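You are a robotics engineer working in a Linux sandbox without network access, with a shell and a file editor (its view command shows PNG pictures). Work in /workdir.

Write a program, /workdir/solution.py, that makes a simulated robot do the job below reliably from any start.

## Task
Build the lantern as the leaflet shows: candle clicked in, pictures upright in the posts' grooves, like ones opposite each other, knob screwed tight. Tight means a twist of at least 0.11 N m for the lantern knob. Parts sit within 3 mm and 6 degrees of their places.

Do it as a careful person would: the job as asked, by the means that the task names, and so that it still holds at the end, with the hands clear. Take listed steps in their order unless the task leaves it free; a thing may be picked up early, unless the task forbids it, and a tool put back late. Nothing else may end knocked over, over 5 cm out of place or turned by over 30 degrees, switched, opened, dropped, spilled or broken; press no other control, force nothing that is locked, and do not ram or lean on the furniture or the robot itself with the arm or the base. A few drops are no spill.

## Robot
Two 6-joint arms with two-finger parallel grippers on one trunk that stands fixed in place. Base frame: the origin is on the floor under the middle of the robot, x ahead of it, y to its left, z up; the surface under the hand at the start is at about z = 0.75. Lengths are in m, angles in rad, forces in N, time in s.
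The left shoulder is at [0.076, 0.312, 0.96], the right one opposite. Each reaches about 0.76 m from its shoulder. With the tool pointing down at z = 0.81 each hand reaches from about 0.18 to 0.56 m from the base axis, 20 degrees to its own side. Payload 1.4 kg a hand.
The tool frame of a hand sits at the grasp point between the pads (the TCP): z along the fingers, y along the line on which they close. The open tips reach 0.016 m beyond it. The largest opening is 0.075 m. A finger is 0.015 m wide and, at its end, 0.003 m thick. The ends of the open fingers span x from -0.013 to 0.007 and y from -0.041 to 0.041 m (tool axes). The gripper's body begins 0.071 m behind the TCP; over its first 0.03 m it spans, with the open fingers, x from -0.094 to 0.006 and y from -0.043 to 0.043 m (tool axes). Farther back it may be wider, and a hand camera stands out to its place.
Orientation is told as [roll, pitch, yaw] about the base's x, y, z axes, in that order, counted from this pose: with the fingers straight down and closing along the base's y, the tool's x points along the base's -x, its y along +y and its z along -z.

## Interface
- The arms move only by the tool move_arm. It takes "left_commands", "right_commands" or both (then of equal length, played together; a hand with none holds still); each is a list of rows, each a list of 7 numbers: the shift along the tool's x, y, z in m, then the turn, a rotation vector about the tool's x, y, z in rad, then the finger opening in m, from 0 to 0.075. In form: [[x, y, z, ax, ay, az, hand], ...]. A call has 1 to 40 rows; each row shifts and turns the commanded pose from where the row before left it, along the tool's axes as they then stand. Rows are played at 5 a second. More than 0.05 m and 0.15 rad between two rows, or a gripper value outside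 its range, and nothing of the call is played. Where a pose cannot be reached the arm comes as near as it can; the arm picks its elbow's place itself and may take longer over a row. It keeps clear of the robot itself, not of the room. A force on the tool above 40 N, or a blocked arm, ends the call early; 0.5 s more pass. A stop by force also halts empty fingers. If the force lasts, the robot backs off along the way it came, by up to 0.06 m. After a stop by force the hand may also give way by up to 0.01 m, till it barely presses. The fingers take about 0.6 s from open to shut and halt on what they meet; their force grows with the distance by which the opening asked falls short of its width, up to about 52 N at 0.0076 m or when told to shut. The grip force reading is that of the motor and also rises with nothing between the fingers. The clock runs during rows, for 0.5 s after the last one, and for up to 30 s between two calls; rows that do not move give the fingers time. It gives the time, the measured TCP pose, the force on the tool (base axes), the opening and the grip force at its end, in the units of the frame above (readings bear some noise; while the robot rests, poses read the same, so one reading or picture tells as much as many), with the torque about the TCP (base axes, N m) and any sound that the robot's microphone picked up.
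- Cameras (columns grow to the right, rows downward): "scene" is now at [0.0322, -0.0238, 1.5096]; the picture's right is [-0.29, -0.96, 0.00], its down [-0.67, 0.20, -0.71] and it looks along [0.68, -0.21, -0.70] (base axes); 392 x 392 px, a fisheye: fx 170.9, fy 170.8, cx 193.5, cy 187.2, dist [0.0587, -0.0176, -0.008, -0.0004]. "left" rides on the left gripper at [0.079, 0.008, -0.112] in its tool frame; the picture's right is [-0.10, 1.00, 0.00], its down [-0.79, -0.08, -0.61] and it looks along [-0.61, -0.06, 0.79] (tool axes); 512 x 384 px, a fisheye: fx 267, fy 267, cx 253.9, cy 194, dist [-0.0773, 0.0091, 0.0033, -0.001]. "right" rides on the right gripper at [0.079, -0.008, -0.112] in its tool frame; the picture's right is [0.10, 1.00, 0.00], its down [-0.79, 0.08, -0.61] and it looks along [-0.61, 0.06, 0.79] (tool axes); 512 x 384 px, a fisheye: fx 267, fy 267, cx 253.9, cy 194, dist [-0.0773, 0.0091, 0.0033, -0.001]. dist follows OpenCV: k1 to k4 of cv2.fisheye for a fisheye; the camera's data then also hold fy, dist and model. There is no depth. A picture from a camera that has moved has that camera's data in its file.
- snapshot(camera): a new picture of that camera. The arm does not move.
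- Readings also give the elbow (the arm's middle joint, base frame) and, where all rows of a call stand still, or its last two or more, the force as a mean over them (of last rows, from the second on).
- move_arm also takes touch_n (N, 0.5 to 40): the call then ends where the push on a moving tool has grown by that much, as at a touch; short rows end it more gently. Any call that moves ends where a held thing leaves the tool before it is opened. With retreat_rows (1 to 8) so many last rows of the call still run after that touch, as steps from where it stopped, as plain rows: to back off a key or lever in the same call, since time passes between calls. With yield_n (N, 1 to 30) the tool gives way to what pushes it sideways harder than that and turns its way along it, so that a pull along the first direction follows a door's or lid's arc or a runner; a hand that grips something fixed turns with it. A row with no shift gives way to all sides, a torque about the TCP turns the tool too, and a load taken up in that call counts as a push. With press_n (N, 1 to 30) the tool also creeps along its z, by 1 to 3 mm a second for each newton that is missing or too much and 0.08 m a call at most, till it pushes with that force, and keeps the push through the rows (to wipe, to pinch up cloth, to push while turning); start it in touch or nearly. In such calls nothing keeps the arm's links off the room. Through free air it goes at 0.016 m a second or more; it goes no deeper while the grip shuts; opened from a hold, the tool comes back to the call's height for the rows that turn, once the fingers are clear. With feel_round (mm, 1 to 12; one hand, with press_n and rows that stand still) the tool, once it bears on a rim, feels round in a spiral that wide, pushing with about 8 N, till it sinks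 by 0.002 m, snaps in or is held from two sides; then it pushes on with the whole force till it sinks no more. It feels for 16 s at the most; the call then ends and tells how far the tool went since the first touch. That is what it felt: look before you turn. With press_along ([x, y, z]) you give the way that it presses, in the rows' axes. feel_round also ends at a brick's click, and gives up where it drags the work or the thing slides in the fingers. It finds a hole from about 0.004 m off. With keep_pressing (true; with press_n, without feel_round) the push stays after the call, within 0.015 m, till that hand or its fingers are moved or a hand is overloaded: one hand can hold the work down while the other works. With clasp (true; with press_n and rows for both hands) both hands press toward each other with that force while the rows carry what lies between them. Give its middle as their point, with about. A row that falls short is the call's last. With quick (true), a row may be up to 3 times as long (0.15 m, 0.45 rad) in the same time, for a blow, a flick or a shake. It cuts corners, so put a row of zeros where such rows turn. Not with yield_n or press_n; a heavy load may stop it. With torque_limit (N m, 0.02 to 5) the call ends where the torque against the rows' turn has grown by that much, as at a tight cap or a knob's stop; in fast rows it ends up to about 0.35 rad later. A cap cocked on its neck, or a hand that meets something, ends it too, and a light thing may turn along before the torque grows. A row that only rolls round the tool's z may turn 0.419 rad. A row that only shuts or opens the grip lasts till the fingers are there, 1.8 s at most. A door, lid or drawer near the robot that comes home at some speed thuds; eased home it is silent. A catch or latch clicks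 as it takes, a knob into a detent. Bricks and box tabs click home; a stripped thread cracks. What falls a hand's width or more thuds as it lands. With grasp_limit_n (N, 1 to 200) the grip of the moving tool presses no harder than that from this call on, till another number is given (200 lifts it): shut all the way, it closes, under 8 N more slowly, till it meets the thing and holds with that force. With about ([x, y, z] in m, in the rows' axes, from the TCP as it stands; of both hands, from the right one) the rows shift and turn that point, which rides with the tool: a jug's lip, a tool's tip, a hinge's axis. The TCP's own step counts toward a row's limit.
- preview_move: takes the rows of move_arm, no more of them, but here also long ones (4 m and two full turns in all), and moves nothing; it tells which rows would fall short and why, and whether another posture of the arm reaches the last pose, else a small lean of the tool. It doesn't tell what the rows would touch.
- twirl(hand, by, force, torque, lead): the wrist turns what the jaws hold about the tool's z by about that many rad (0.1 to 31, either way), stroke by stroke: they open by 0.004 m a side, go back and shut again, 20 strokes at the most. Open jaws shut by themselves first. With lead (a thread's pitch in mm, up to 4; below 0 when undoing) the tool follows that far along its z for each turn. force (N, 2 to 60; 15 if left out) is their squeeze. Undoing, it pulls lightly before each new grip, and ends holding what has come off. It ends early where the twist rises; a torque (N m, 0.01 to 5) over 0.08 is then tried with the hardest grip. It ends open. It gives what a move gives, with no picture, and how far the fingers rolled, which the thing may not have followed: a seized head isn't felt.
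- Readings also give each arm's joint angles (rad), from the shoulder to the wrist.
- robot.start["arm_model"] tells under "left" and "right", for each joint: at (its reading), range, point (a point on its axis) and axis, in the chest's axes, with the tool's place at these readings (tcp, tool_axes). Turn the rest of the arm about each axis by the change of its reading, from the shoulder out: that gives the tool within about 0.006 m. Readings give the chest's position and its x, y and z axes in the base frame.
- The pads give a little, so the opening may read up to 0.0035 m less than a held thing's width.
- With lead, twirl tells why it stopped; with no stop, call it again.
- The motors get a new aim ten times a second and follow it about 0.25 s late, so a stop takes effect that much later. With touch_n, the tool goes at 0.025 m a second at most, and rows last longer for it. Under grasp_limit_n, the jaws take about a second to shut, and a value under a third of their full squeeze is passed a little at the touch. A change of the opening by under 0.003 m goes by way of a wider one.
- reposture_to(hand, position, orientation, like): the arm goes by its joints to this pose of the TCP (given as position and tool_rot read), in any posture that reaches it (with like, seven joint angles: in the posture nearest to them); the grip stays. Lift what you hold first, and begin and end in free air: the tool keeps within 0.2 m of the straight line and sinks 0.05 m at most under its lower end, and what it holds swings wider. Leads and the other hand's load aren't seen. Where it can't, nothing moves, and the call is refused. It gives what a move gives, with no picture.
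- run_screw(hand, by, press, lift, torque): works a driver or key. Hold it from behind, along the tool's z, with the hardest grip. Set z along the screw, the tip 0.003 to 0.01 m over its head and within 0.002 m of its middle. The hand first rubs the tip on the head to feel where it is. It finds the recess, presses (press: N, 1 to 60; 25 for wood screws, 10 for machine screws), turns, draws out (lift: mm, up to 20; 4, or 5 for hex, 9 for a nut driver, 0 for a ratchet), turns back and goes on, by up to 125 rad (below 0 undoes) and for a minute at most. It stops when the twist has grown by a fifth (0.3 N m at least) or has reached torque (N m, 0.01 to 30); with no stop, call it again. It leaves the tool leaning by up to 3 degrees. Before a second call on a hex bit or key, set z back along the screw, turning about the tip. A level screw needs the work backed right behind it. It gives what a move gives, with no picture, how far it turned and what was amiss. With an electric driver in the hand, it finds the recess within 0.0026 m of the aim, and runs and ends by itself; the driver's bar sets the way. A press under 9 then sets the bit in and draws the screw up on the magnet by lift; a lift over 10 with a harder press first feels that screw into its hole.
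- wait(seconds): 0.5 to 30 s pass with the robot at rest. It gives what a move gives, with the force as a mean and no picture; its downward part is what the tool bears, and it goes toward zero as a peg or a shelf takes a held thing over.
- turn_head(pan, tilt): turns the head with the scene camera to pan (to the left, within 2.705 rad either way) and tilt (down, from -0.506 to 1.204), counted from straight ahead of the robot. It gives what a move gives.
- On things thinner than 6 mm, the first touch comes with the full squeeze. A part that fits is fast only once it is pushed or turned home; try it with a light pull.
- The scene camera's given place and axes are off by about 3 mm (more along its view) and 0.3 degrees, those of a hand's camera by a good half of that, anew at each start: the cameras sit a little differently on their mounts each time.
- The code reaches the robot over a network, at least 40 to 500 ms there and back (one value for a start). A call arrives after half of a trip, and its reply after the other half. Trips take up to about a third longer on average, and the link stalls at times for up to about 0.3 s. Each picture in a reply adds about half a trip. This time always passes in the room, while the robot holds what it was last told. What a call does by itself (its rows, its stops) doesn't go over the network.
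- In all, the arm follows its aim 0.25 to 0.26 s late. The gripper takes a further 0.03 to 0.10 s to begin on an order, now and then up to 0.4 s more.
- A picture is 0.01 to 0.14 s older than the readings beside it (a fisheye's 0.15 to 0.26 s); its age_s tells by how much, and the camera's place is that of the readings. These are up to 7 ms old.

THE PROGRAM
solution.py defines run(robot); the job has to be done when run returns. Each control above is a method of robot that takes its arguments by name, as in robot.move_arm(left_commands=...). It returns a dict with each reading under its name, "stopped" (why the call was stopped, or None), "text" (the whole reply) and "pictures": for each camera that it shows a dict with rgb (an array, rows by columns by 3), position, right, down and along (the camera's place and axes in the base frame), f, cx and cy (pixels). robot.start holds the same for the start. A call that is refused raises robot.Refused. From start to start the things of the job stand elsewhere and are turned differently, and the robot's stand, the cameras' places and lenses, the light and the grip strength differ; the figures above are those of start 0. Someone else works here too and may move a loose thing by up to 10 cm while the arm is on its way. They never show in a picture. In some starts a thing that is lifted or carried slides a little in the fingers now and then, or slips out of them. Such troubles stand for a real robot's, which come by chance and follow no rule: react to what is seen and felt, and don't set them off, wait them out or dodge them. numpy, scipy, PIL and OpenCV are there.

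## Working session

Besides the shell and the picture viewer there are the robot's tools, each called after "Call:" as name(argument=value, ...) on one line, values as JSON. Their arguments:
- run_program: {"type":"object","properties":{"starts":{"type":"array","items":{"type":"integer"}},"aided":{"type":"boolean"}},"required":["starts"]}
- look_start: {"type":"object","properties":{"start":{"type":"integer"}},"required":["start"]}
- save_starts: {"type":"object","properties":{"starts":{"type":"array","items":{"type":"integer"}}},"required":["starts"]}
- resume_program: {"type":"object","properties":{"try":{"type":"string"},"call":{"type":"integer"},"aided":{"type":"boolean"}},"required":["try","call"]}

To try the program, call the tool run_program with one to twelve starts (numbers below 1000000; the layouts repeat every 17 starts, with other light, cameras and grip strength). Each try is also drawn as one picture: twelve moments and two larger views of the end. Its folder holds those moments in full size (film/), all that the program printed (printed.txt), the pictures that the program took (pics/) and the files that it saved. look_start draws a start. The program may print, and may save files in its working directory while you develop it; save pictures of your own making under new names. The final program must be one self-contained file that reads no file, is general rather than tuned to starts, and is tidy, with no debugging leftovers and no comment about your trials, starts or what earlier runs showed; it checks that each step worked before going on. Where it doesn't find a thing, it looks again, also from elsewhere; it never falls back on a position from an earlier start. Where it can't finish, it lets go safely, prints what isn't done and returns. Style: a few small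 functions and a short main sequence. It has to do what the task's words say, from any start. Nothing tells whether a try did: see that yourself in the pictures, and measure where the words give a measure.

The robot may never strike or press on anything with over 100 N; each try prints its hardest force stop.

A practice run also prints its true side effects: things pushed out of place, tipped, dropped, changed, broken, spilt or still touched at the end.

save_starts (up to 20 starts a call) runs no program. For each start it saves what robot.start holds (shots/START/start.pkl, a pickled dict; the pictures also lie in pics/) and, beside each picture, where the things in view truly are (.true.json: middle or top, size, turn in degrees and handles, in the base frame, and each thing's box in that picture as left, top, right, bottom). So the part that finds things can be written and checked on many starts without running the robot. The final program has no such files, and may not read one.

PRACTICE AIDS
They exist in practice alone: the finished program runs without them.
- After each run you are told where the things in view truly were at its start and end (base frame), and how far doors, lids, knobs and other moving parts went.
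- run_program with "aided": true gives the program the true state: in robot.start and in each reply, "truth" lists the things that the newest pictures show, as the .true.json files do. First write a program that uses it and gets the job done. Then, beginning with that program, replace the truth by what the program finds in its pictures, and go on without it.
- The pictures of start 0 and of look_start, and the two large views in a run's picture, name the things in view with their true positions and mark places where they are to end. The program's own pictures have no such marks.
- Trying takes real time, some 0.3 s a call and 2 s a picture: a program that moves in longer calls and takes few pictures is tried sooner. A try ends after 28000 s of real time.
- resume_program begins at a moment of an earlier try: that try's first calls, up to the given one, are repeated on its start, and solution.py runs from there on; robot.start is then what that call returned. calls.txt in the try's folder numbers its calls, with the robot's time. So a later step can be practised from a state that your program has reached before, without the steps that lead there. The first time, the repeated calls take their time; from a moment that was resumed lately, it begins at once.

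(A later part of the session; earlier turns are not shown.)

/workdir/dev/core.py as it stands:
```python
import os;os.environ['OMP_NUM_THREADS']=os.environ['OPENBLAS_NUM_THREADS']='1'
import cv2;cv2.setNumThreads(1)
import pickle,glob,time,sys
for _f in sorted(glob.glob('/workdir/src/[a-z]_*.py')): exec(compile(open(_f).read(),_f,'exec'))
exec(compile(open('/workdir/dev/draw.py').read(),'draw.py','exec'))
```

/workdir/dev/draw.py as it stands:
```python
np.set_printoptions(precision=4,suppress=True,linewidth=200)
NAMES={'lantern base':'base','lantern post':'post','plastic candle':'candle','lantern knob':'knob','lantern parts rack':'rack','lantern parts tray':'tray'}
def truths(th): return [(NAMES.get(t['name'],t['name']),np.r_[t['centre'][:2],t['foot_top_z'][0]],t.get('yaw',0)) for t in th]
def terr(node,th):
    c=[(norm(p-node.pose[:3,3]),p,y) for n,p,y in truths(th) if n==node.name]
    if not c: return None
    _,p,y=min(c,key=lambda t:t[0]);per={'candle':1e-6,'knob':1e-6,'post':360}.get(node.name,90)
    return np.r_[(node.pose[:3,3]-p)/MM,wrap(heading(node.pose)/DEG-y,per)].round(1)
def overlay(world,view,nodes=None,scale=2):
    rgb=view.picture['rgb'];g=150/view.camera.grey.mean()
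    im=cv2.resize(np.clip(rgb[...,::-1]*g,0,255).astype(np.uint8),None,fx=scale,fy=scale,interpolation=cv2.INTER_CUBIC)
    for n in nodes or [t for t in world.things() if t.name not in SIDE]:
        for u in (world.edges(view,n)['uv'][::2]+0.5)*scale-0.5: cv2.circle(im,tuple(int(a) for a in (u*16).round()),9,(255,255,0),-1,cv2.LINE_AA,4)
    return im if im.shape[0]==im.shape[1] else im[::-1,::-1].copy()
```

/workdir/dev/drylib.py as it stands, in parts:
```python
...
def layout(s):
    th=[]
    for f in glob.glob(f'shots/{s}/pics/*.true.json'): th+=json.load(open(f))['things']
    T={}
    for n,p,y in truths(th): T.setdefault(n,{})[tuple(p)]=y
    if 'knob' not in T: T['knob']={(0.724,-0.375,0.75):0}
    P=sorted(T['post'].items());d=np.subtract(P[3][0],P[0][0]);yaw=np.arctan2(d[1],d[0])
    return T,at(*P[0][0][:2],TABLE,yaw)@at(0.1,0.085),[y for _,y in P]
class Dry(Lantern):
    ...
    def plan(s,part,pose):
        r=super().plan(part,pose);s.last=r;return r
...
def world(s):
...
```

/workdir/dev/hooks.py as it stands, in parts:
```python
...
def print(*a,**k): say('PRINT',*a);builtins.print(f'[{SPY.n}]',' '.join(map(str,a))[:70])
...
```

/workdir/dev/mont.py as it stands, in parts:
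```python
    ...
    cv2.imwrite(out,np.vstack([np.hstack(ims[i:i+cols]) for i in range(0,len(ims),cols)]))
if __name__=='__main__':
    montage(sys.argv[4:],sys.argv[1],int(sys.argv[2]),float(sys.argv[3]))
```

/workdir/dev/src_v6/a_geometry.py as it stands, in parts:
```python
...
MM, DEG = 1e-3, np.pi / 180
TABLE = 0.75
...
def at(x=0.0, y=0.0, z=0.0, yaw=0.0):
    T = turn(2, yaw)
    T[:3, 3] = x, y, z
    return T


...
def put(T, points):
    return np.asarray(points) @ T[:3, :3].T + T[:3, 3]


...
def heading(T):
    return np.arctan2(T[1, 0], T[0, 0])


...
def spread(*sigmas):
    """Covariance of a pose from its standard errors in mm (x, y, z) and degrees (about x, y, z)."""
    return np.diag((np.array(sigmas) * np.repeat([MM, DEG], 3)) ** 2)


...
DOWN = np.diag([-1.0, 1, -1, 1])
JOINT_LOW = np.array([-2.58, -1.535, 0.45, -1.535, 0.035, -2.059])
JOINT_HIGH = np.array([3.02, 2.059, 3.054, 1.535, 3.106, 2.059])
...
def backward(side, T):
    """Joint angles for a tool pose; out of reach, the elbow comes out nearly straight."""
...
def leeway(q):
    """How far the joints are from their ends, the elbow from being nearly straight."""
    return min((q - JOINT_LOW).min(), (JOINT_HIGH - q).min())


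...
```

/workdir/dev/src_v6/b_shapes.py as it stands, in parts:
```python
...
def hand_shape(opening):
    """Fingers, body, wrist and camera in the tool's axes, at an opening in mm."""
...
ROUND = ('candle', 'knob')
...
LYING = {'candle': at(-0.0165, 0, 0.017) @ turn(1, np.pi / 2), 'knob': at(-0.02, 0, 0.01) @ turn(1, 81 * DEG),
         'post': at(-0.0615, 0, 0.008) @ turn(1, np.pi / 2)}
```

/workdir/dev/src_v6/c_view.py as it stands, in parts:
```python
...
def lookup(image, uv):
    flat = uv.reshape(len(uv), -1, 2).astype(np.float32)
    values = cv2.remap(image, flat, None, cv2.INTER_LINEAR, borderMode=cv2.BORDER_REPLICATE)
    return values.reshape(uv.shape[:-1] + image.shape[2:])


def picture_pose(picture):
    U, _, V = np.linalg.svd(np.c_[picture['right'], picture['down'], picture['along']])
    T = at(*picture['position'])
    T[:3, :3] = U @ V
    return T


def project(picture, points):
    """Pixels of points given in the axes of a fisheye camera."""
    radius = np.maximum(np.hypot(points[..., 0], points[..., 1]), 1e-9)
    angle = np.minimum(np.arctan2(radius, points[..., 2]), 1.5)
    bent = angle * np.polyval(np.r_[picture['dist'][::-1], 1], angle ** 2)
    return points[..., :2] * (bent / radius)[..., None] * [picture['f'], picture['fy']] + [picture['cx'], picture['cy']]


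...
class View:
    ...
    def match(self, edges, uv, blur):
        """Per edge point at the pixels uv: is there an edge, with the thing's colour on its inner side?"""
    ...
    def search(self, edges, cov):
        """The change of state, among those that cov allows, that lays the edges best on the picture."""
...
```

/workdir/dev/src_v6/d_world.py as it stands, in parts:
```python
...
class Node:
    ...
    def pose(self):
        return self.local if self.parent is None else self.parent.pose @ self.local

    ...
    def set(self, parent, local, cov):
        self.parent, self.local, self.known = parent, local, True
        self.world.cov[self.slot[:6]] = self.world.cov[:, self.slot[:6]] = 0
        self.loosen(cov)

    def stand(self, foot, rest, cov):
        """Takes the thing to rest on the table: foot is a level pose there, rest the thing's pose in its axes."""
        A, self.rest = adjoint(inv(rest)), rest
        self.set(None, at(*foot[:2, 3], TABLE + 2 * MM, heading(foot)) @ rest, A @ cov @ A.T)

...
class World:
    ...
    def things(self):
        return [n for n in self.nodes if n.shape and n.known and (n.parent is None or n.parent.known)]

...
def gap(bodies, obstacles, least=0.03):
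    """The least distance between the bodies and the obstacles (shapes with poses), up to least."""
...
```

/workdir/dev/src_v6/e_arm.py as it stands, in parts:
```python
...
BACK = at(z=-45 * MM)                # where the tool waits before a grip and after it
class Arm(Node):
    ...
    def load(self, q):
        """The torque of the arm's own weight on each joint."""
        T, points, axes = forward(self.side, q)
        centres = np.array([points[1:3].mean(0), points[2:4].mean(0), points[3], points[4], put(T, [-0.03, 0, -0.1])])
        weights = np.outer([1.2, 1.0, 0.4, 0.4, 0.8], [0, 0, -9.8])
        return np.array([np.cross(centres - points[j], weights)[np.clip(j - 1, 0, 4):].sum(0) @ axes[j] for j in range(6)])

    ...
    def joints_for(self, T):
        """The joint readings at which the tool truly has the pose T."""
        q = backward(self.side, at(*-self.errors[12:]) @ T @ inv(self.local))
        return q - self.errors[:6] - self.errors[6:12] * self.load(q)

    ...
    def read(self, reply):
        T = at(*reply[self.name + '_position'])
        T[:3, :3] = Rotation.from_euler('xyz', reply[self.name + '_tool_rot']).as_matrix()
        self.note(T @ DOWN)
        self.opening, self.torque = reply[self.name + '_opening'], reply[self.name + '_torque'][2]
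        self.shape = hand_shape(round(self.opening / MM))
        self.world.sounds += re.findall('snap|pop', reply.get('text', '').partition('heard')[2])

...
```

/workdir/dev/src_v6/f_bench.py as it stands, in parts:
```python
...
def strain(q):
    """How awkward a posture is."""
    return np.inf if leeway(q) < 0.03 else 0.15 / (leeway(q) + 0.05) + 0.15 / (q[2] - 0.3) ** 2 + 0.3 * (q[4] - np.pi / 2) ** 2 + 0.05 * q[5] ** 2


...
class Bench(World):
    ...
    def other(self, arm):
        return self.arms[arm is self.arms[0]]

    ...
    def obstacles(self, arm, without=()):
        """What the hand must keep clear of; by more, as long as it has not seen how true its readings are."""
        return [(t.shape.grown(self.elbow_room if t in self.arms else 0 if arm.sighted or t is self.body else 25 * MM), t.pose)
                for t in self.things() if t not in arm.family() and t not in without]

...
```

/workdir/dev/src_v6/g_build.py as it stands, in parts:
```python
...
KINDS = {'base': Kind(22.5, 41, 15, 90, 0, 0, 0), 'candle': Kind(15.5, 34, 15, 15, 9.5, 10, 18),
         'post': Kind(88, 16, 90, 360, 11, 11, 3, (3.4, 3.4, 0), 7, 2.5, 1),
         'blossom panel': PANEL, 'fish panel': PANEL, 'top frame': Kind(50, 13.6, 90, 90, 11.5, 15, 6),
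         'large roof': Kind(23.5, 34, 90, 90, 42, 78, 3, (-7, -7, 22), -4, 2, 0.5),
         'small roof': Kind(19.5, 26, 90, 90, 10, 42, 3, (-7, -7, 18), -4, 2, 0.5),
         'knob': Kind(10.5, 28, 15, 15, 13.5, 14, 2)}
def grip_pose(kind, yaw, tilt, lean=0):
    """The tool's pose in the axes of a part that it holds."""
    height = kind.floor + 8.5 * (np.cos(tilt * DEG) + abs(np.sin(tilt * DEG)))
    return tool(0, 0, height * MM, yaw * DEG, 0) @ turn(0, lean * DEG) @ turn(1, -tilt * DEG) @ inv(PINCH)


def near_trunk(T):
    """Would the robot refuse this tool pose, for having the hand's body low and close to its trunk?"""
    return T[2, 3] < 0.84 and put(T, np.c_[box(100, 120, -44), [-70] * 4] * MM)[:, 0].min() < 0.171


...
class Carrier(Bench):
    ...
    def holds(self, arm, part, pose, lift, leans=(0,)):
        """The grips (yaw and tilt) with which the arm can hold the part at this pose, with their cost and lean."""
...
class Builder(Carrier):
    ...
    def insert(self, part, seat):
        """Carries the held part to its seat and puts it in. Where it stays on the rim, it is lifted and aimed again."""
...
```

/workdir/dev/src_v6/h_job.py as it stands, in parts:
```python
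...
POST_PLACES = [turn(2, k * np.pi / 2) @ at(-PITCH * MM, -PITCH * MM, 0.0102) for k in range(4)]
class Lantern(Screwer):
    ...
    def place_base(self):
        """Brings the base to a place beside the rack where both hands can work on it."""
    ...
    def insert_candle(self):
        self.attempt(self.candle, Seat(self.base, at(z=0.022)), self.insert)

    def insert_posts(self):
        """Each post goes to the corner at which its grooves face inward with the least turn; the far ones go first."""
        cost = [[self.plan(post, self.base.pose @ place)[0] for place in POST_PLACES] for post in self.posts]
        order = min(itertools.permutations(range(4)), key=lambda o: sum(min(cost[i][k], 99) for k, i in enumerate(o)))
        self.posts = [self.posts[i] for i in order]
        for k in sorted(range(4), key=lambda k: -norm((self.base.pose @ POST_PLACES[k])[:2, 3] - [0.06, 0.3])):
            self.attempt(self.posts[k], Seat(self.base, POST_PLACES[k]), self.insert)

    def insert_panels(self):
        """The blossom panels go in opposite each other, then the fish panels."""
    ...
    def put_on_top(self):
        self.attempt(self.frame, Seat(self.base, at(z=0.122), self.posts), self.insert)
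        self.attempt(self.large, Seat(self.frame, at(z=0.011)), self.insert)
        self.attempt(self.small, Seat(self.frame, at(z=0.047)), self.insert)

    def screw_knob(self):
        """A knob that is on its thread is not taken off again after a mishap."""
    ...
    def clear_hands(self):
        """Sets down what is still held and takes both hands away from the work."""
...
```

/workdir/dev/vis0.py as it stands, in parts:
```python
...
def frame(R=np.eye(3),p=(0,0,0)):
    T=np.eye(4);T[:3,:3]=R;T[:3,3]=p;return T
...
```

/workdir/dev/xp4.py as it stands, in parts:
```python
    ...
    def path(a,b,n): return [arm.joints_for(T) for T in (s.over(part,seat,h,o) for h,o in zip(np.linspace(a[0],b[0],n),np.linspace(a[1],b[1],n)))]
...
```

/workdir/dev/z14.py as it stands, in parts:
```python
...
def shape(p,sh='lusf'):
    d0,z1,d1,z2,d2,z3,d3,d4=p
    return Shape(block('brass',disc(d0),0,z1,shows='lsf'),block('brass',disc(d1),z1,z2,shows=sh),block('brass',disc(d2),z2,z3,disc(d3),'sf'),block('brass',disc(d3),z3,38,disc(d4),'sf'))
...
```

```bash
cd /workdir; cat dev/w8.py; python3 - <<'EOF'
import glob,re,collections
import numpy as np
for f in sorted(glob.glob('runs/0[23]*/log.txt')):
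    L=open(f).read().split('\n');ev=[];t0=None;touched=False;n=0
    for l in L:
        m=re.match(r'\[(\d+) (\d+)s\]\s*(.*)',l)
        if not m: continue
        t,b=int(m[2]),m[3]
        if b.startswith('TAKE'): name=b.split()[1];t0=None;touched=False
        if b.startswith('took'): t0=t;n+=1
        if b.startswith(('pressed','START')): touched=True
        if b.startswith('SLID') and not touched:
            v=np.array(re.search(r'\[(.*)\]',b)[1].split(),float)
            if norm:=np.linalg.norm(v[:3])>3.5 or abs(v[4])>6: ev.append(f"{name}+{t-(t0 or t)}s({v[0]:.0f},{v[2]:.0f},{v[4]:.0f}°)")
        if 'slipped out' in b or 'left the tool' in b or 'thud' in b: ev.append(f'**{name if n else ""}+{t-(t0 or t)}s:'+('out' if 'slipped' in b else 'left' if 'left the' in b else 'thud'))
    if ev and n>2: print(f[5:-8],n,' '.join(ev)[:260])
EOF
```

```text
import glob,re
tot=0
for f in sorted(glob.glob('runs/02[1-9]_*/log.txt')):
    t=open(f).read();k=0;ev=[];last=None
    for l in t.split('\n'):
        m=re.match(r'\[\d+ (\d+)s\] (.*)',l)
        if not m: continue
        if m[2].startswith('took'): k+=1;last=(m[2].split()[1],int(m[1]))
        if 'THREAD' in l: break
        if ('STOP' in l and 'left the tool' in l) or 'slipped out' in l: ev.append(f'OUT#{k} {last and last[0]} +{last and int(m[1])-last[1]}s t={m[1]}')
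    tot+=k
    if ev: print(f[5:16],k,ev)
print(tot,len(glob.glob('runs/02[1-9]_*/log.txt')))
021_start3 9 **candle+8s:left **candle+9s:left
026_start18 7 blossom+39s(-3,-3,-2°)
026_start21 7 blossom+19s(0,4,0°)
026_start27 8 blossom+21s(1,6,0°)
027_start29 14 **+0s:left **+0s:left post+21s(3,-3,-2°) post+25s(2,-3,-1°)
027_start30 3 post+34s(-4,0,-1°)
027_start31 14 post+32s(2,-3,-1°) post+24s(2,-3,-1°)
027_start33 13 blossom+14s(-4,1,0°) blossom+14s(-2,-3,-1°)
027_start35 11 fish+30s(-2,-4,-0°)
027_start37 14 blossom+15s(-6,-7,1°) **knob+441s:left
027_start39 15 **top+20s:thud **top+20s:left **top+21s:left large+13s(2,4,-0°)
028_start44 15 post+10s(3,5,-2°) post+23s(-1,-5,2°)
028_start45 14 blossom+37s(-1,4,1°)
028_start47 15 **top+9s:left **top+10s:left top+12s(2,3,-0°)
028_start49 10 candle+26s(2,-4,1°) blossom+12s(-4,-0,-0°) blossom+17s(4,-2,1°)
028_start50 14 post+25s(2,-3,-1°) fish+13s(-2,-3,1°)
028_start52 14 small+14s(3,-2,-0°)
029_start48 14 blossom+37s(-1,-4,-0°)
029_start53 11 post+29s(3,-3,-2°) post+17s(5,2,-4°) blossom+27s(-3,-1,0°)
029_start56 5 **base+4s:left **base+5s:left post+24s(3,-1,-10°) post+31s(2,-0,6°) **post+10s:left **post+11s:left
029_start57 15 blossom+20s(-4,3,-1°) blossom+23s(3,5,-0°) **knob+442s:left **knob+460s:left **knob+478s:left **knob+494s:left
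029_start59 11 post+11s(4,-1,1°) post+27s(0,5,3°) blossom+13s(-1,6,0°)
029_start61 15 **knob+410s:left **knob+431s:left **knob+449s:left **knob+468s:left **knob+487s:left **knob+507s:left **knob+526s:left **knob+548s:left **knob+567s:left **knob+586s:left **knob+605s:left **knob+624s:left **knob+643s:left **knob+662s:left **knob+682s:left **kno
029_start72 15 top+18s(2,3,0°)
032_start77 15 post+25s(2,-3,0°) fish+25s(-1,4,1°)
032_start82 14 small+27s(3,-2,0°)
032_start83 14 candle+23s(1,-4,2°) blossom+14s(-2,4,-0°)
032_start84 14 post+20s(3,-3,2°)
032_start87 14 post+24s(3,-3,-2°) post+30s(-2,-3,-3°)
```

```bash
cd /workdir; cat > /tmp/k.py <<'EOF'
import sys;sys.path.insert(0,'dev')
from drylib import *
b=world(12)
b.base.set(None,at(0.31,-0.06,0.75,-0.17),spread(0,0,0,0,0,0))
rng=np.random.default_rng(1)
for name,part,seat in (('candle',b.candle,b.base.pose@at(z=0.022)),('knob',b.knob,b.base.pose@at(z=0.199)),('post',b.posts[0],b.base.pose@POST_PLACES[0])):
    keep=part.parent,part.local
    if name=='knob':
        for p in (b.frame,b.large,b.small): p.known=False
    for xy in ((0.45,-0.1),(0.3,-0.22),(0.25,0.25),(0.45,-0.35),(0.25,-0.35)):
        out=[]
        for yaw in range(0,360,30):
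            part.stand(at(*xy,0,yaw*DEG),LYING[name],spread(0,0,0,0,0,0))
            c,arm,g,_,_=b.plan(part,seat)
            out.append('-' if arm is None else f'{arm.name[0]}{c:.0f}t{g[1]}')
        print(name,xy,' '.join(out),flush=True)
    part.parent,part.local=keep
EOF
python3 /tmp/k.py; sed -n '/TAKE candle/,/INSERTED candle/p' runs/021_start3/log.txt | cut -c1-150 | head -30
```

```text
candle (0.45, -0.1) - - - - - - - - - r4t50 r4t50 -
candle (0.3, -0.22) - - - - - - - - - r4t50 - -
candle (0.25, 0.25) - l3t50 l3t50 l3t50 - - - - - l3t50 - -
candle (0.45, -0.35) - - - - - - - - - - - -
candle (0.25, -0.35) - - r4t50 r3t50 - - - - - r3t50 r3t50 r4t50
knob (0.45, -0.1) - - - - - r4t50 - - - r2t40 r3t40 -
knob (0.3, -0.22) r3t50 r3t50 r3t50 r3t50 r3t50 - - - r3t40 r2t40 r2t40 r2t40
knob (0.25, 0.25) - l2t40 l2t40 l2t40 - - - - - l2t40 - -
knob (0.45, -0.35) - - r4t50 r2t40 r3t40 - - - r2t40 r3t40 - -
knob (0.25, -0.35) r2t40 r2t40 r2t40 r2t40 - - - - - r2t40 r2t40 r2t40
post (0.45, -0.1) - - - - - - - - - - - -
post (0.3, -0.22) - - - - - - - - - - - -
post (0.25, 0.25) - - - - - - - - - - - -
post (0.45, -0.35) - - - - - - - - - - - -
post (0.25, -0.35) - - - - - - - - - - - -
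[42 103s] TAKE candle [0.497, 0.261, 0.751]
[44 110s] look 14 left pos1.04 rac0.72 fis0.72 fis0.66 blo0.83 blo0.78 can0.45
[46 113s] look 15 left pos1.08 rac0.73 fis0.72 fis0.67 blo0.62 blo0.77 can0.39
[53 124s] look 16 left pos1.11 pos1.04 rac0.74 fis0.75 blo0.68 blo0.88 can0.50
[53 124s] took candle left opening 0.0329 tilt 30 in hand [ 0.74 -1.72 -1.   -1.51  0.   -0.01]
[55 129s] look 17 right bas0.93 lar1.11 top0.00!
[56 132s]    STOP move_arm stopped in row 10 (left hand): the held thing left the tool; the commanded pose is now the measured one stopped in row 10 (
[57 133s] PRINT the left arm was stopped: stopped in row 10 (left hand): the held thing left the tool; the commanded pose is now the measured one
[59 135s] look 18 right bas0.94 lar1.08 top1.06
[61 142s] look 19 left bas0.84 top0.80 pos1.20 rac0.63 can0.33!
[62 142s] look 20 left bas0.79 top0.79 pos1.13 rac0.69 can0.44
[65 146s] look 21 right bas0.96 lar1.09 top1.07 can0.51
[66 146s] look 22 left bas0.93 top0.85 pos0.72 pos1.08 pos1.00 pos0.88 rac0.68 can0.43
[69 151s] look 23 right bas0.96 lar1.09 top1.07 can0.51
[70 151s] look 24 left bas0.92 top0.83 pos0.83 pos0.98 pos0.87 rac0.72 can0.42
[75 160s] look 25 right bas0.97 lar1.10 top1.07 can0.51
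[76 160s] look 26 left bas0.92 top0.83 pos0.82 pos1.14 pos0.95 pos0.87 rac0.72 can0.47
[76 160s] aligned [1 1] 3 miss [-2.23 -0.68 -2.81 -0.06 -0.05 -0.05]
[78 166s]   pressed 3 [-1.9   3.89  3.91  0.62  0.37  0.1 ] [-0.1, -0.4, 2.4]
[79 168s]   START candle True [-1.46  3.76  4.43  0.52  0.32  0.16]
[81 171s]   pressed 1 [-24.21  35.67 -39.13   7.24   4.98  -0.15] [-1.1, 0.5, 6.2]
[81 171s] release [-24.21  35.67 -39.13   7.24   4.98  -0.15] [-1.1, 0.5, 6.2]
[85 176s] look 27 left bas0.84 pos0.99 pos0.84 pos0.99 pos1.06 rac0.67 can0.47
[86 176s] look 28 right bas0.94 lar1.09 top1.07 can0.47
[86 176s] INSERTED candle [ 1.12 -0.68  0.8  -0.11  0.64 -0.31]
```

```bash
cd /workdir; ls runs/032_start84 | head -30; for s in 76 77 78 79 80 81 82 83 84 85 87 89; do echo "$s: $(grep -E 'TAKE (base|candle|top|large|small|knob)' runs/032_start$s/log.txt | sed -E 's/.*TAKE (...)[a-z ]* \[([^,]*), ([^,]*),.*/\1(\2,\3)/' | tr '\n' ' ')"; done; grep -h "not where it was\|does not show\|missed\|does not sit\|sticks" runs/02[7-9]*/log.txt runs/032*/log.txt | sed 's/.*PRINT//' | sort | uniq -c
```

```text
calls.txt
ck_clear_hands.pkl
ck_end.pkl
ck_insert_candle.pkl
ck_insert_panels.pkl
ck_insert_posts.pkl
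ck_place_base.pkl
ck_put_on_top.pkl
ck_screw_knob.pkl
ck_survey.pkl
film
film.png
log.pkl
log.txt
ov
pics
printed.txt
solution.py
st
76: bas(0.451,0.0) can(0.571,-0.015) top(0.45,-0.184) lar(0.611,-0.196) sma(0.607,-0.347) kno(0.486,-0.37) 
77: top(0.377,0.013) bas(0.569,-0.012) can(0.313,0.252) top(0.444,0.484) lar(0.582,-0.219) sma(0.582,-0.369) kno(0.38,-0.168) 
78: kno(0.467,0.021) bas(0.63,0.032) can(0.321,0.236) top(0.393,-0.227) lar(0.561,-0.179) sma(0.571,-0.352) kno(0.511,0.498) 
79: bas(0.551,0.01) can(0.372,0.246) top(0.393,-0.207) lar(0.554,-0.192) sma(0.536,-0.344) kno(0.384,-0.406) 
80: bas(0.394,-0.099) can(0.524,-0.051) top(0.374,-0.296) lar(0.533,-0.317) sma(0.488,-0.453) kno(0.573,-0.504) 
81: bas(0.406,-0.043) can(0.564,-0.012) top(0.347,-0.273) lar(0.508,-0.259) sma(0.529,-0.407) kno(0.37,-0.168) 
82: bas(0.362,-0.104) can(0.602,0.067) top(0.365,-0.311) lar(0.526,-0.317) sma(0.529,-0.467) kno(0.407,-0.425) 
83: bas(0.419,-0.12) can(0.497,0.184) top(0.318,-0.317) lar(0.48,-0.321) sma(0.436,-0.474) kno(0.218,-0.295) 
84: bas(0.505,-0.086) can(0.55,0.074) top(0.345,-0.337) lar(0.505,-0.289) sma(0.513,-0.439) kno(0.42,-0.447) 
85: bas(0.574,-0.002) can(0.369,0.175) top(0.447,-0.24) lar(0.619,-0.202) sma(0.579,-0.335) kno(0.484,-0.388) 
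87: bas(0.351,-0.158) can(0.521,-0.113) top(0.378,-0.399) lar(0.533,-0.37) sma(0.534,-0.521) kno(0.277,-0.343) 
89: can(0.335,-0.061) bas(0.45,-0.02) can(0.486,0.5) top(0.32,-0.198) lar(0.481,-0.208) sma(0.426,-0.361) kno(0.227,-0.063) 
      1     raise Failed(f'the {part.name} is not where it was')
      1  the base is not where it was
      1  the blossom panel is not where it was
      7  the candle is not where it was
      1  the fish panel does not sit in its place
      7  the fish panel is not where it was
      1  the knob does not show in the fingers
      1  the knob is not where it was
      1  the large roof is not where it was
      1  the post does not sit in its place
      2  the post is not where it was
      1 <run_path>.Failed: the post is not where it was
```

```bash
cd /workdir; python3 - <<'EOF'
import json,glob,collections
c=collections.Counter()
for f in glob.glob('shots/*/pics/*.true.json'):
    for t in json.load(open(f))['things']:
        if 'panel' in t['name']: c[t['name'],t.get('tilt')]+=1;ex=t
print(c,ex)
EOF
n=$(grep -n "TAKE top" runs/032_start79/log.txt | cut -d: -f1); sed -n "$((n-4)),$((n+12))p" runs/032_start79/log.txt | cut -c1-140; ls runs/032_start79/pics | tail -3
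```

```text
Counter({('blossom panel', 2): 102, ('fish panel', 2): 102}) {'name': 'fish panel', 'centre': [0.412, 0.271, 0.806], 'size': [0.083, 0.003, 0.1], 'yaw': -91.0, 'tilt': 2, 'foot_top_z': [0.756, 0.856], 'box': [276, 129, 360, 173]}
[438 797s] look 144 left bas0.78 lar1.08 top0.90 pos0.86 pos0.93 pos0.69 pos0.92 fis0.81 fis0.85 blo0.68 blo0.78
[439 797s] look 145 right top0.81 pos0.87 pos0.85 pos0.86 pos0.79 fis1.00 fis0.97 blo0.84 blo0.88
[439 797s] INSERTED fish panel [-0.   -0.31 -0.45  0.44 -1.01  0.09]
[439 797s] STEP put_on_top
[439 797s] TAKE top frame [0.393, -0.207, 0.754]
[442 805s] look 146 right bas0.74 lar0.99 top0.90 sma0.95 pos0.87 pos0.89 fis0.96 blo0.65 blo0.84 kno1.08
[444 807s] look 147 right bas0.72 lar0.98 top0.90 sma0.93 pos0.88 pos0.89 fis0.89 blo0.73 blo0.68 kno1.08
[448 812s] look 148 right bas0.72 lar1.25 top0.82 top0.82 sma0.94 pos0.89 pos0.91 fis0.95 blo0.78 kno1.05
[448 812s] took top frame right 0.0132 tilt 24
[451 820s] look 149 left bas0.69 rac0.76 pos0.80 pos0.77 pos0.89 pos0.90 fis0.86 fis0.96 blo0.97 blo0.91
[451 820s] watch 0.314
[455 833s] look 150 left bas0.67 top0.84 top0.84 rac0.74 pos0.76 pos0.89 pos0.91 fis0.72 blo0.94
[456 833s] look 151 right top0.83 top0.83 pos0.00! pos0.74 blo0.70
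[461 841s] look 152 left bas0.68 top0.83 top0.84 rac0.67 pos0.78 pos0.91 pos0.92 fis0.79 blo0.95
[462 841s] look 153 right top0.83 top0.82 pos0.76 blo0.70
[465 846s] look 154 left bas0.68 top0.84 top0.84 rac0.69 pos0.77 pos0.90 pos0.90 fis0.74 blo0.94
[466 846s] look 155 right top0.83 top0.83 pos0.80 blo0.70
743_right.png
756_right.json
756_right.png
```

```bash
cd /workdir; python3 - <<'EOF'
import cv2,glob,pickle,numpy as np
ims=[]
for r,ns in (('032_start79',(144,145,149)),):
    for n in ns:
        st=pickle.load(open(f'runs/{r}/st/{n:03d}.pkl','rb'));ims.append(cv2.resize(st[2]['rgb'][20:300,90:420,::-1],None,fx=1.4,fy=1.4,interpolation=cv2.INTER_CUBIC))
cv2.imwrite('dev/a.png',np.hstack(ims))
EOF
```

```text
(no output)
```

View /workdir/dev/a.png

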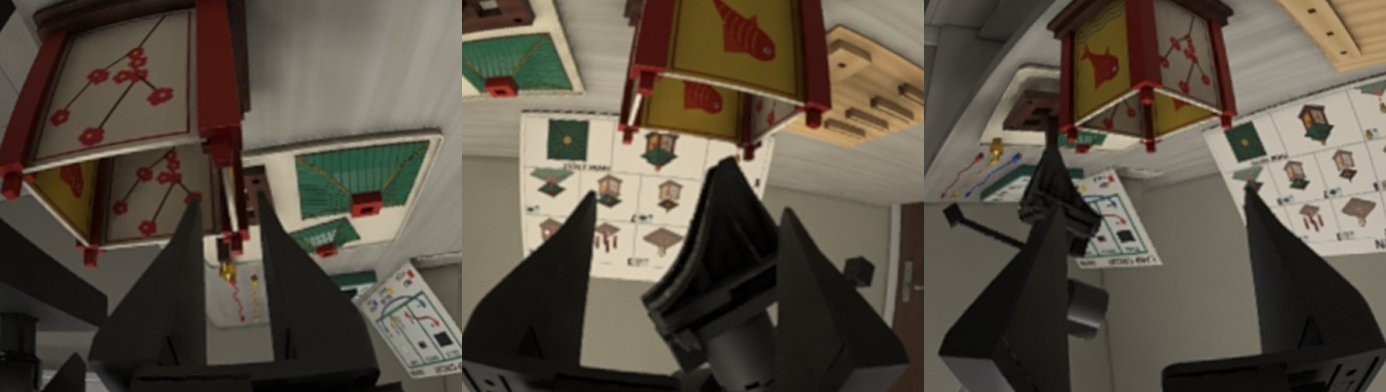

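```bash
cd /workdir; python3 - <<'EOF'
import json,glob,numpy as np
for s in range(17):
    th={}
    for f in glob.glob(f'shots/{s}/pics/*.true.json'):
        for t in json.load(open(f))['things']: th.setdefault(t['name'],t)
    o=np.array(th['red plug']['centre'][:2])-[0.43,-0.518] if 'red plug' in th else np.array([np.nan]*2)
    def p(n):
        t=th.get(n)
        return '   --   ' if not t else '%5.2f,%5.2f%s'%(*(np.array(t['centre'][:2])-np.nan_to_num(o)),'')
    print('%2d'%s,o.round(2),' | '.join(n.split()[-1][:4]+p(n) for n in('lantern parts rack','lantern parts tray','lantern base','plastic candle','top frame','large roof','small roof','lantern knob')))
print(th['lantern parts tray'])
EOF
```

```text
 0 [nan nan] rack 0.55, 0.22 | tray 0.53,-0.26 | base 0.57,-0.00 | cand 0.36, 0.17 | fram 0.44,-0.24 | roof 0.61,-0.20 | roof 0.57,-0.34 | knob 0.48,-0.39
 1 [nan nan] rack 0.41, 0.23 | tray 0.40,-0.28 | base 0.35,-0.03 | cand 0.23, 0.18 | fram 0.32,-0.25 | roof 0.47,-0.22 | roof 0.47,-0.37 | knob 0.26,-0.36
 2 [nan nan] rack 0.45, 0.08 | tray 0.45,-0.43 | base 0.35,-0.16 | cand 0.52,-0.12 | fram 0.37,-0.40 | roof 0.52,-0.37 | roof 0.52,-0.52 | knob 0.27,-0.34
 3 [nan nan] rack 0.49, 0.12 | tray 0.49,-0.37 | base 0.40,-0.11 | cand 0.49, 0.25 | fram 0.40,-0.31 | roof 0.56,-0.31 | roof 0.56,-0.46 | knob 0.38,-0.51
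 4 [nan nan] rack 0.41, 0.24 | tray 0.40,-0.27 | base 0.45,-0.02 | cand 0.33,-0.06 | fram 0.32,-0.20 | roof 0.48,-0.21 | roof 0.42,-0.36 | knob 0.23,-0.06
 5 [nan nan] rack 0.39, 0.07 | tray 0.38,-0.43 | base 0.34,-0.16 | cand 0.49,-0.00 | fram 0.29,-0.36 | roof 0.45,-0.37 | roof 0.46,-0.52 | knob 0.58,-0.50
 6 [nan nan] rack 0.51, 0.13 | tray 0.50,-0.37 | base 0.60,-0.10 | cand 0.41,-0.15 | fram 0.41,-0.30 | roof 0.57,-0.31 | roof 0.57,-0.46 | knob 0.39,-0.46
 7 [nan nan] rack 0.45, 0.17 | tray 0.45,-0.33 | base 0.34,-0.05 | cand 0.29, 0.07 | fram 0.36,-0.26 | roof 0.52,-0.09 | roof 0.52,-0.42 | knob   --   
 8 [nan nan] rack   --    | tray 0.53,-0.26 | base 0.45,-0.00 | cand 0.60, 0.05 | fram 0.44,-0.18 | roof 0.60,-0.20 | roof 0.60,-0.35 | knob 0.48,-0.37
 9 [-0.05  0.  ] rack   --    | tray   --    | base 0.61,-0.01 | cand 0.36, 0.25 | fram 0.42, 0.01 | roof 0.62,-0.22 | roof 0.62,-0.37 | knob 0.42,-0.17
10 [nan nan] rack 0.51, 0.24 | tray 0.49,-0.26 | base 0.60,-0.00 | cand 0.32, 0.24 | fram 0.40,-0.22 | roof 0.56,-0.20 | roof 0.57,-0.35 | knob 0.47, 0.03
11 [nan nan] rack 0.51, 0.23 | tray 0.48,-0.26 | base 0.55, 0.01 | cand 0.37, 0.24 | fram 0.39,-0.21 | roof 0.55,-0.19 | roof 0.53,-0.34 | knob 0.38,-0.41
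12 [nan nan] rack   --    | tray 0.45,-0.37 | base 0.39,-0.10 | cand 0.52,-0.05 | fram 0.37,-0.30 | roof 0.53,-0.32 | roof 0.48,-0.45 | knob 0.56,-0.51
13 [nan nan] rack 0.45, 0.17 | tray 0.44,-0.33 | base 0.40,-0.05 | cand 0.56,-0.02 | fram 0.34,-0.27 | roof 0.50,-0.26 | roof 0.52,-0.41 | knob 0.37,-0.17
14 [nan nan] rack 0.45, 0.12 | tray 0.45,-0.38 | base 0.36,-0.10 | cand 0.60, 0.06 | fram 0.36,-0.31 | roof 0.52,-0.32 | roof 0.52,-0.47 | knob 0.40,-0.43
15 [nan nan] rack 0.40, 0.12 | tray 0.41,-0.38 | base 0.42,-0.12 | cand 0.50, 0.18 | fram 0.32,-0.32 | roof 0.48,-0.32 | roof 0.43,-0.48 | knob 0.22,-0.30
16 [nan nan] rack 0.42, 0.14 | tray 0.44,-0.35 | base 0.51,-0.09 | cand 0.55, 0.07 | fram 0.35,-0.34 | roof 0.51,-0.29 | roof 0.51,-0.44 | knob 0.42,-0.45
{'name': 'lantern parts tray', 'centre': [0.436, -0.355, 0.755], 'size': [0.3, 0.32, 0.011], 'yaw': -87.0, 'tilt': 0, 'foot_top_z': [0.75, 0.761], 'box': [228, 133, 292, 192]}
```

```bash
cd /workdir; cat > dev/stress.py <<'EOF'
from drylib import *
import io,traceback
REL={}
for s in range(17):
    T,R,_=layout(s)
    for n in('base','top frame','large roof','small roof','knob','candle'):
        if (s,n)!=(7,'knob'): REL.setdefault(n,[]).append(np.array(list(T[n])[0][:2])-R[:2,3])
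def rworld(seed):
    g=np.random.default_rng(seed);b=world(0);Z=spread(0,0,0,0,0,0)
    R=at(g.uniform(0.39,0.55),g.uniform(0.07,0.24),TABLE,g.uniform(-4,7)*DEG);b.rack.set(None,R,Z);b.edge=R[0,3]-0.21;b.leaflet.set(None,at(*R[:3,3]),Z)
    P=(b.base,b.frame,b.large,b.small,b.knob,b.candle)
    for p in P: p.known=False
    for p in P:
        for k in range(2000):
            a=g.uniform(0,7);xy=R[:2,3]+REL[p.name][g.integers(len(REL[p.name]))]+(g.random()<0.4 or k>50)*g.uniform(0,0.1)*np.array([np.cos(a),np.sin(a)])
            T=at(*xy,TABLE+0.004*(p is not b.base),g.uniform(0,7) if g.random()<0.4 or p.name in('base','knob','candle') else g.normal(0,0.06))
            if put(T,p.shape.points)[:,0].min()>b.edge+0.005 and gap([(p.shape,T)],[(t.shape,t.pose) for t in b.things() if t.name!='robot' and not(t is b.rack and p is b.candle)],0.02)>(0.012 if p.name in ROUND else 0.006): break
        p.set(None,T,Z)
    return b
if __name__=='__main__':
  for seed in range(int(sys.argv[1]),int(sys.argv[2])):
    b=rworld(seed);t0=time.time();out=io.StringIO();res='ok';pos=' '.join(f'{t.name[:3]}{t.pose[:2,3].round(2).tolist()}' for t in (b.rack,b.base,b.frame,b.large,b.small,b.knob,b.candle))
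    with contextlib.redirect_stdout(out):
        try: b.place_base();b.insert_candle();b.insert_posts();b.insert_panels();b.put_on_top();b.screw_knob();b.clear_hands()
        except Failed as e: res=f'FAILED {e}'
        except Exception: res='CRASH '+traceback.format_exc()[-300:]
    print(seed,res,f'[{time.time()-t0:.0f}s]',pos,'##',out.getvalue().replace('\n','; '),flush=True)
EOF
(timeout 560 python3 dev/stress.py 0 100 > /tmp/s1.txt 2>&1 & timeout 560 python3 dev/stress.py 100 200 > /tmp/s2.txt 2>&1; wait); cat /tmp/s1.txt /tmp/s2.txt | wc -l;  cat /tmp/s1.txt /tmp/s2.txt | grep -v "^[0-9]* ok" | awk '{print substr($0,1,230) " ... " substr($0,length($0)-150)}'
```

```text
52
0 FAILED the candle is not in its place [4s] rac[0.49, 0.12] bas[0.39, -0.13] top[0.38, -0.33] lar[0.57, -0.32] sma[0.64, -0.47] kno[0.43, -0.48] can[0.55, 0.07] ##  base:r1.1 t20 8>50no grip takes the candle to its place; no grip ... ip takes the candle to its place; no grip takes the candle to its place; no grip takes the candle to its place; no grip takes the candle to its place; 
1 FAILED the candle is not in its place [3s] rac[0.47, 0.23] bas[0.51, -0.03] top[0.38, -0.2] lar[0.55, -0.23] sma[0.55, -0.36] kno[0.4, -0.38] can[0.57, 0.15] ##  base:r1.2 t30 25>75no grip takes the candle to its place; no grip  ... ip takes the candle to its place; no grip takes the candle to its place; no grip takes the candle to its place; no grip takes the candle to its place; 
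5 FAILED the candle is not in its place [3s] rac[0.52, 0.21] bas[0.54, -0.02] top[0.46, -0.24] lar[0.6, -0.24] sma[0.62, -0.37] kno[0.39, -0.43] can[0.62, 0.13] ##  base:r1.3 t30 46>15no grip takes the candle to its place; no grip ... ip takes the candle to its place; no grip takes the candle to its place; no grip takes the candle to its place; no grip takes the candle to its place; 
6 FAILED the candle is not in its place [3s] rac[0.48, 0.13] bas[0.37, -0.09] top[0.45, -0.29] lar[0.55, -0.13] sma[0.56, -0.47] kno[0.34, -0.25] can[0.6, 0.06] ##  base:r1.1 t20 48>35no grip takes the candle to its place; no grip ... ip takes the candle to its place; no grip takes the candle to its place; no grip takes the candle to its place; no grip takes the candle to its place; 
13 FAILED the large roof is not in its place [21s] rac[0.53, 0.22] bas[0.43, -0.03] top[0.5, -0.22] lar[0.6, -0.04] sma[0.59, -0.38] kno[0.52, -0.37] can[0.34, 0.24] ##  base:r1.1 t30 35>30 candl:l1.4 t20 -15>-45/31 post:l1.5 t30  ... ge roof to its place; no grip takes the large roof to its place; no grip takes the large roof to its place; no grip takes the large roof to its place; 
23 FAILED the candle is not in its place [3s] rac[0.5, 0.18] bas[0.4, -0.06] top[0.39, -0.26] lar[0.57, -0.24] sma[0.57, -0.41] kno[0.46, -0.45] can[0.66, 0.12] ##  base:r1.1 t20 47>30no grip takes the candle to its place; no grip ... ip takes the candle to its place; no grip takes the candle to its place; no grip takes the candle to its place; no grip takes the candle to its place; 
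107 FAILED the candle is not in its place [3s] rac[0.49, 0.15] bas[0.58, -0.12] top[0.41, -0.27] lar[0.61, -0.37] sma[0.58, -0.51] kno[0.43, -0.44] can[0.59, 0.07] ##  base:r1.3 t30 22>45no grip takes the candle to its place; no g ... ip takes the candle to its place; no grip takes the candle to its place; no grip takes the candle to its place; no grip takes the candle to its place; 
119 FAILED the candle is not in its place [2s] rac[0.54, 0.19] bas[0.63, -0.05] top[0.47, -0.28] lar[0.61, -0.23] sma[0.58, -0.4] kno[0.4, -0.4] can[0.7, 0.14] ##  base:r2.0 t40 26>0no grip takes the candle to its place; no grip t ... ip takes the candle to its place; no grip takes the candle to its place; no grip takes the candle to its place; no grip takes the candle to its place; 
120 FAILED the candle is not in its place [6s] rac[0.53, 0.08] bas[0.62, -0.15] top[0.39, -0.18] lar[0.61, -0.36] sma[0.56, -0.58] kno[0.4, -0.55] can[0.65, 0.01] ##  top f:l3.6 t40 -12>0 base:r1.5 t30 18>45no grip takes the candl ... ip takes the candle to its place; no grip takes the candle to its place; no grip takes the candle to its place; no grip takes the candle to its place; 
122 FAILED the large roof is not in its place [2s] rac[0.52, 0.1] bas[0.42, -0.14] top[0.48, -0.34] lar[0.59, -0.16] sma[0.57, -0.57] kno[0.4, -0.49] can[0.53, 0.23] ## no grip takes the large roof to its place; no grip takes the  ... ge roof to its place; no grip takes the large roof to its place; no grip takes the large roof to its place; no grip takes the large roof to its place; 
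125 FAILED the candle is not in its place [3s] rac[0.53, 0.15] bas[0.43, -0.07] top[0.43, -0.33] lar[0.61, -0.29] sma[0.6, -0.43] kno[0.72, -0.42] can[0.65, 0.08] ##  base:r1.1 t30 9>60no grip takes the candle to its place; no gri ... ip takes the candle to its place; no grip takes the candle to its place; no grip takes the candle to its place; no grip takes the candle to its place; 
126 FAILED the candle is not in its place [6s] rac[0.39, 0.23] bas[0.29, -0.01] top[0.34, -0.18] lar[0.46, -0.03] sma[0.43, -0.37] kno[0.27, -0.36] can[0.21, 0.18] ##  large:l2.9 t30 4>0 base:l1.1 t20 -47>-70no grip takes the cand ... ip takes the candle to its place; no grip takes the candle to its place; no grip takes the candle to its place; no grip takes the candle to its place; 
```

```bash
cd /workdir; cat > /tmp/k.py <<'EOF'
import sys;sys.path.insert(0,'dev')
from stress import *
def best(b,part,floor,extra,tilts,step):
    kind=KINDS[part.name]._replace(floor=floor);out=[]
    for arm in b.arms:
        obs=b.obstacles(arm,[b.other(arm),part]);hand=hand_shape(round(kind.width+extra))
        for yaw in np.arange(0,360,step):
            for tilt in tilts:
                T=part.pose@grip_pose(kind,yaw,tilt)
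                if leeway(backward(arm.side,T))<-0.3 or near_trunk(T) or max(strain(arm.joints_for(U)) for U in (T,T@BACK,at(z=0.025)@T))==np.inf: continue
                out.append((round(gap([(hand,T),(hand,T@BACK)],obs,0.012)/MM,1),arm.name[0],round(heading(T@DOWN)/DEG),tilt))
    return max(out,default=None)
for seed in (0,1,5,6,23,107,119,120,125,126):
    b=rworld(seed);p=b.candle;b.base.known=False
    print(seed,put(inv(b.rack.pose),p.pose[:3,3])[:2].round(3),round(gap([(p.shape,p.pose)],[(b.rack.shape,at(z=-0.001)@b.rack.pose)])/MM),best(b,p,15.5,22,range(0,51,10),15),best(b,p,15.5,22,range(-20,66,5),5),best(b,p,15.5,10,range(-20,66,5),5),best(b,p,22,10,range(-20,66,5),5),flush=True)
for seed in (13,122):
    b=rworld(seed);p=b.large
    print(seed,heading(p.pose)/DEG,best(b,p,23.5,22,range(0,51,5),90),best(b,p,23.5,22,range(0,66,5),90))
EOF
python3 /tmp/k.py
```

```text
0 [ 0.064 -0.038] 1 (np.float64(-1.4), 'l', -86, 20) (np.float64(-1.4), 'l', -86, 20) (np.float64(-1.4), 'l', -86, 20) (np.float64(-0.2), 'l', -86, 20)
1 [ 0.104 -0.074] 1 (np.float64(-1.7), 'l', 19, 20) (np.float64(5.4), 'l', 24, 15) (np.float64(5.4), 'l', 24, 15) (np.float64(7.1), 'l', 19, 15)
5 [ 0.098 -0.081] 1 (np.float64(-6.6), 'l', -80, 50) (np.float64(-6.1), 'r', 40, 60) (np.float64(-6.6), 'l', -80, 50) (np.float64(-6.6), 'l', -80, 55)
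6 [ 0.127 -0.071] 1 (np.float64(-1.1), 'l', -73, 40) (np.float64(10.3), 'l', -83, 45) (12.0, 'l', -83, 50) (12.0, 'l', -83, 50)
23 [ 0.161 -0.052] 5 (np.float64(-0.0), 'l', -11, 40) (np.float64(9.5), 'l', -6, 35) (np.float64(9.5), 'l', -6, 35) (np.float64(9.5), 'l', -6, 35)
107 [ 0.098 -0.081] 1 (np.float64(-5.7), 'l', -87, 50) (np.float64(-5.7), 'l', -82, 50) (np.float64(-3.6), 'l', -87, 50) (np.float64(-2.7), 'r', 83, 60)
119 [ 0.153 -0.073] 1 (np.float64(-11.2), 'l', -41, 50) (np.float64(-7.3), 'l', -61, 60) (np.float64(-7.3), 'l', -61, 60) (np.float64(-1.7), 'l', -61, 60)
120 [ 0.129 -0.068] 1 (np.float64(-8.5), 'l', -27, 50) (np.float64(-1.9), 'r', 63, 55) (np.float64(3.5), 'r', 63, 55) (np.float64(3.5), 'r', 63, 55)
125 [ 0.127 -0.072] 1 (np.float64(-7.8), 'l', -43, 40) (np.float64(-1.6), 'l', -73, 55) (np.float64(-1.6), 'l', -73, 55) (np.float64(0.4), 'l', -73, 55)
126 [-0.177 -0.056] 20 (np.float64(-2.2), 'l', 21, 0) (np.float64(2.3), 'r', 26, 5) (np.float64(3.2), 'r', 26, 5) (np.float64(6.7), 'l', 26, 5)
13 6.248253382423232 (12.0, 'r', 6, 45) (12.0, 'r', 6, 45)
122 1.9406797628204644 (12.0, 'r', 2, 45) (12.0, 'r', 2, 45)
```

```bash
cd /workdir; cat > /tmp/k.py <<'EOF'
import sys;sys.path.insert(0,'dev')
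from stress import *
b=rworld(13)
with contextlib.redirect_stdout(io.StringIO()): b.place_base()
print(b.base.pose[:2,3],heading(b.base.pose)/DEG)
Z=spread(0,0,0,0,0,0);b.frame.set(b.base,at(z=0.122),Z)
for a in b.arms:
    print(a.name,'take',{k:round(v[0],1) for k,v in b.holds(a,b.large,b.large.pose,0.025).items()})
    print(a.name,'put',{k:round(v[0],1) for k,v in b.holds(a,b.large,b.frame.pose@at(z=0.011),0.09).items()})
a=b.arms[1]
for yaw in (0,90,180,270):
  for tilt in (45,50):
    T=b.frame.pose@at(z=0.011)@grip_pose(KINDS['large roof'],yaw,tilt);print(yaw,tilt,round(heading(T@DOWN)/DEG),[a.joints_for(U).round(2) for U in (T,T@BACK,at(z=0.09)@T)],round(gap([(hand_shape(56),T)],b.obstacles(a,[b.arms[0],b.large]))/MM))
print(JOINT_LOW,JOINT_HIGH)
EOF
python3 /tmp/k.py | sed 's/np.float64//g'
```

```text
[ 0.3983 -0.0097] -6.861961390628985e-05
left take {(0, 50): (3.1)}
left put {(0, 20): (2.8), (0, 25): (1.4), (0, 30): (1.1), (0, 35): (1.0), (0, 40): (1.1), (0, 45): (1.2), (0, 50): (1.5), (270, 25): (1.6), (270, 30): (1.2), (270, 35): (1.1), (270, 40): (1.2), (270, 45): (1.3), (270, 50): (1.5)}
right take {(0, 50): (2.3)}
right put {(0, 20): (1.7), (0, 25): (1.2), (0, 30): (1.0), (0, 35): (1.0), (0, 40): (1.0), (0, 45): (1.2), (0, 50): (1.4), (90, 20): (2.3), (90, 25): (1.4), (90, 30): (1.1), (90, 35): (1.1), (90, 40): (1.2), (90, 45): (1.3), (90, 50): (1.5)}
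0 45 0 [array([0.87, 0.3 , 1.81, 0.44, 2.14, 0.7 ]), array([0.94, 0.2 , 1.79, 0.59, 2.18, 0.77]), array([0.87, 0.25, 1.51, 0.79, 2.14, 0.7 ])] 17
0 50 0 [array([0.9 , 0.27, 1.89, 0.31, 2.21, 0.68]), array([0.97, 0.17, 1.89, 0.47, 2.26, 0.76]), array([0.9 , 0.2 , 1.61, 0.66, 2.21, 0.68])] 18
90 45 90 [array([ 0.53,  0.36,  1.71,  0.59,  0.91, -0.88]), array([ 0.46,  0.29,  1.67,  0.75,  0.88, -0.97]), array([ 0.53,  0.33,  1.39,  0.93,  0.91, -0.88])] 17
90 50 90 [array([ 0.5 ,  0.34,  1.78,  0.48,  0.83, -0.87]), array([ 0.42,  0.27,  1.75,  0.66,  0.79, -0.97]), array([ 0.5 ,  0.29,  1.49,  0.83,  0.83, -0.87])] 17
180 45 180 [array([ 0.59,  1.19,  0.38,  2.26,  1.16, -2.7 ]), array([ 0.56,  1.15,  0.38,  2.31,  1.18, -2.72]), array([ 0.59,  1.05,  0.38,  2.4 ,  1.16, -2.7 ])] 17
180 50 180 [array([ 0.58,  1.22,  0.38,  2.32,  1.14, -2.74]), array([ 0.55,  1.19,  0.38,  2.37,  1.16, -2.77]), array([ 0.58,  1.08,  0.38,  2.47,  1.14, -2.74])] 18
270 45 -90 [array([0.85, 1.18, 0.38, 2.22, 2.06, 2.58]), array([0.89, 1.14, 0.38, 2.27, 2.04, 2.62]), array([0.85, 1.04, 0.38, 2.37, 2.06, 2.58])] 17
270 50 -90 [array([0.86, 1.21, 0.38, 2.29, 2.09, 2.64]), array([0.9 , 1.18, 0.38, 2.33, 2.07, 2.67]), array([0.86, 1.07, 0.38, 2.43, 2.09, 2.64])] 17
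[-2.58  -1.535  0.45  -1.535  0.035 -2.059] [3.02  2.059 3.054 1.535 3.106 2.059]
```

```bash
cd /workdir; python3 - <<'EOF'
import sys;sys.path.insert(0,'dev')
from core import *
import json
ims=[]
for r in ('032_start77','032_start84','032_start85','032_start83'):
    f=sorted(glob.glob(f'runs/{r}/pics/*_scene.png'));print(f)
    f=f[-1];j=json.load(open(f[:-3]+'json'));rgb=cv2.imread(f)[...,::-1];pic=dict(j,rgb=rgb)
    g=np.stack(np.meshgrid(np.arange(0.8,0.15,-0.0025),np.arange(0.75,-0.8,-0.0025),[0.75],indexing='ij'),-1)[:,:,0]
    uv=project(pic,put(inv(picture_pose(pic)),g));ims.append(lookup(np.ascontiguousarray(rgb),uv)[...,::-1])
cv2.imwrite('dev/a.png',np.vstack([np.hstack(ims[:2]),np.hstack(ims[2:])]))
EOF
```

```text
['runs/032_start77/pics/000_scene.png', 'runs/032_start77/pics/010_scene.png']
['runs/032_start84/pics/000_scene.png', 'runs/032_start84/pics/010_scene.png', 'runs/032_start84/pics/066_scene.png']
['runs/032_start85/pics/000_scene.png', 'runs/032_start85/pics/010_scene.png']
['runs/032_start83/pics/000_scene.png', 'runs/032_start83/pics/010_scene.png']
```

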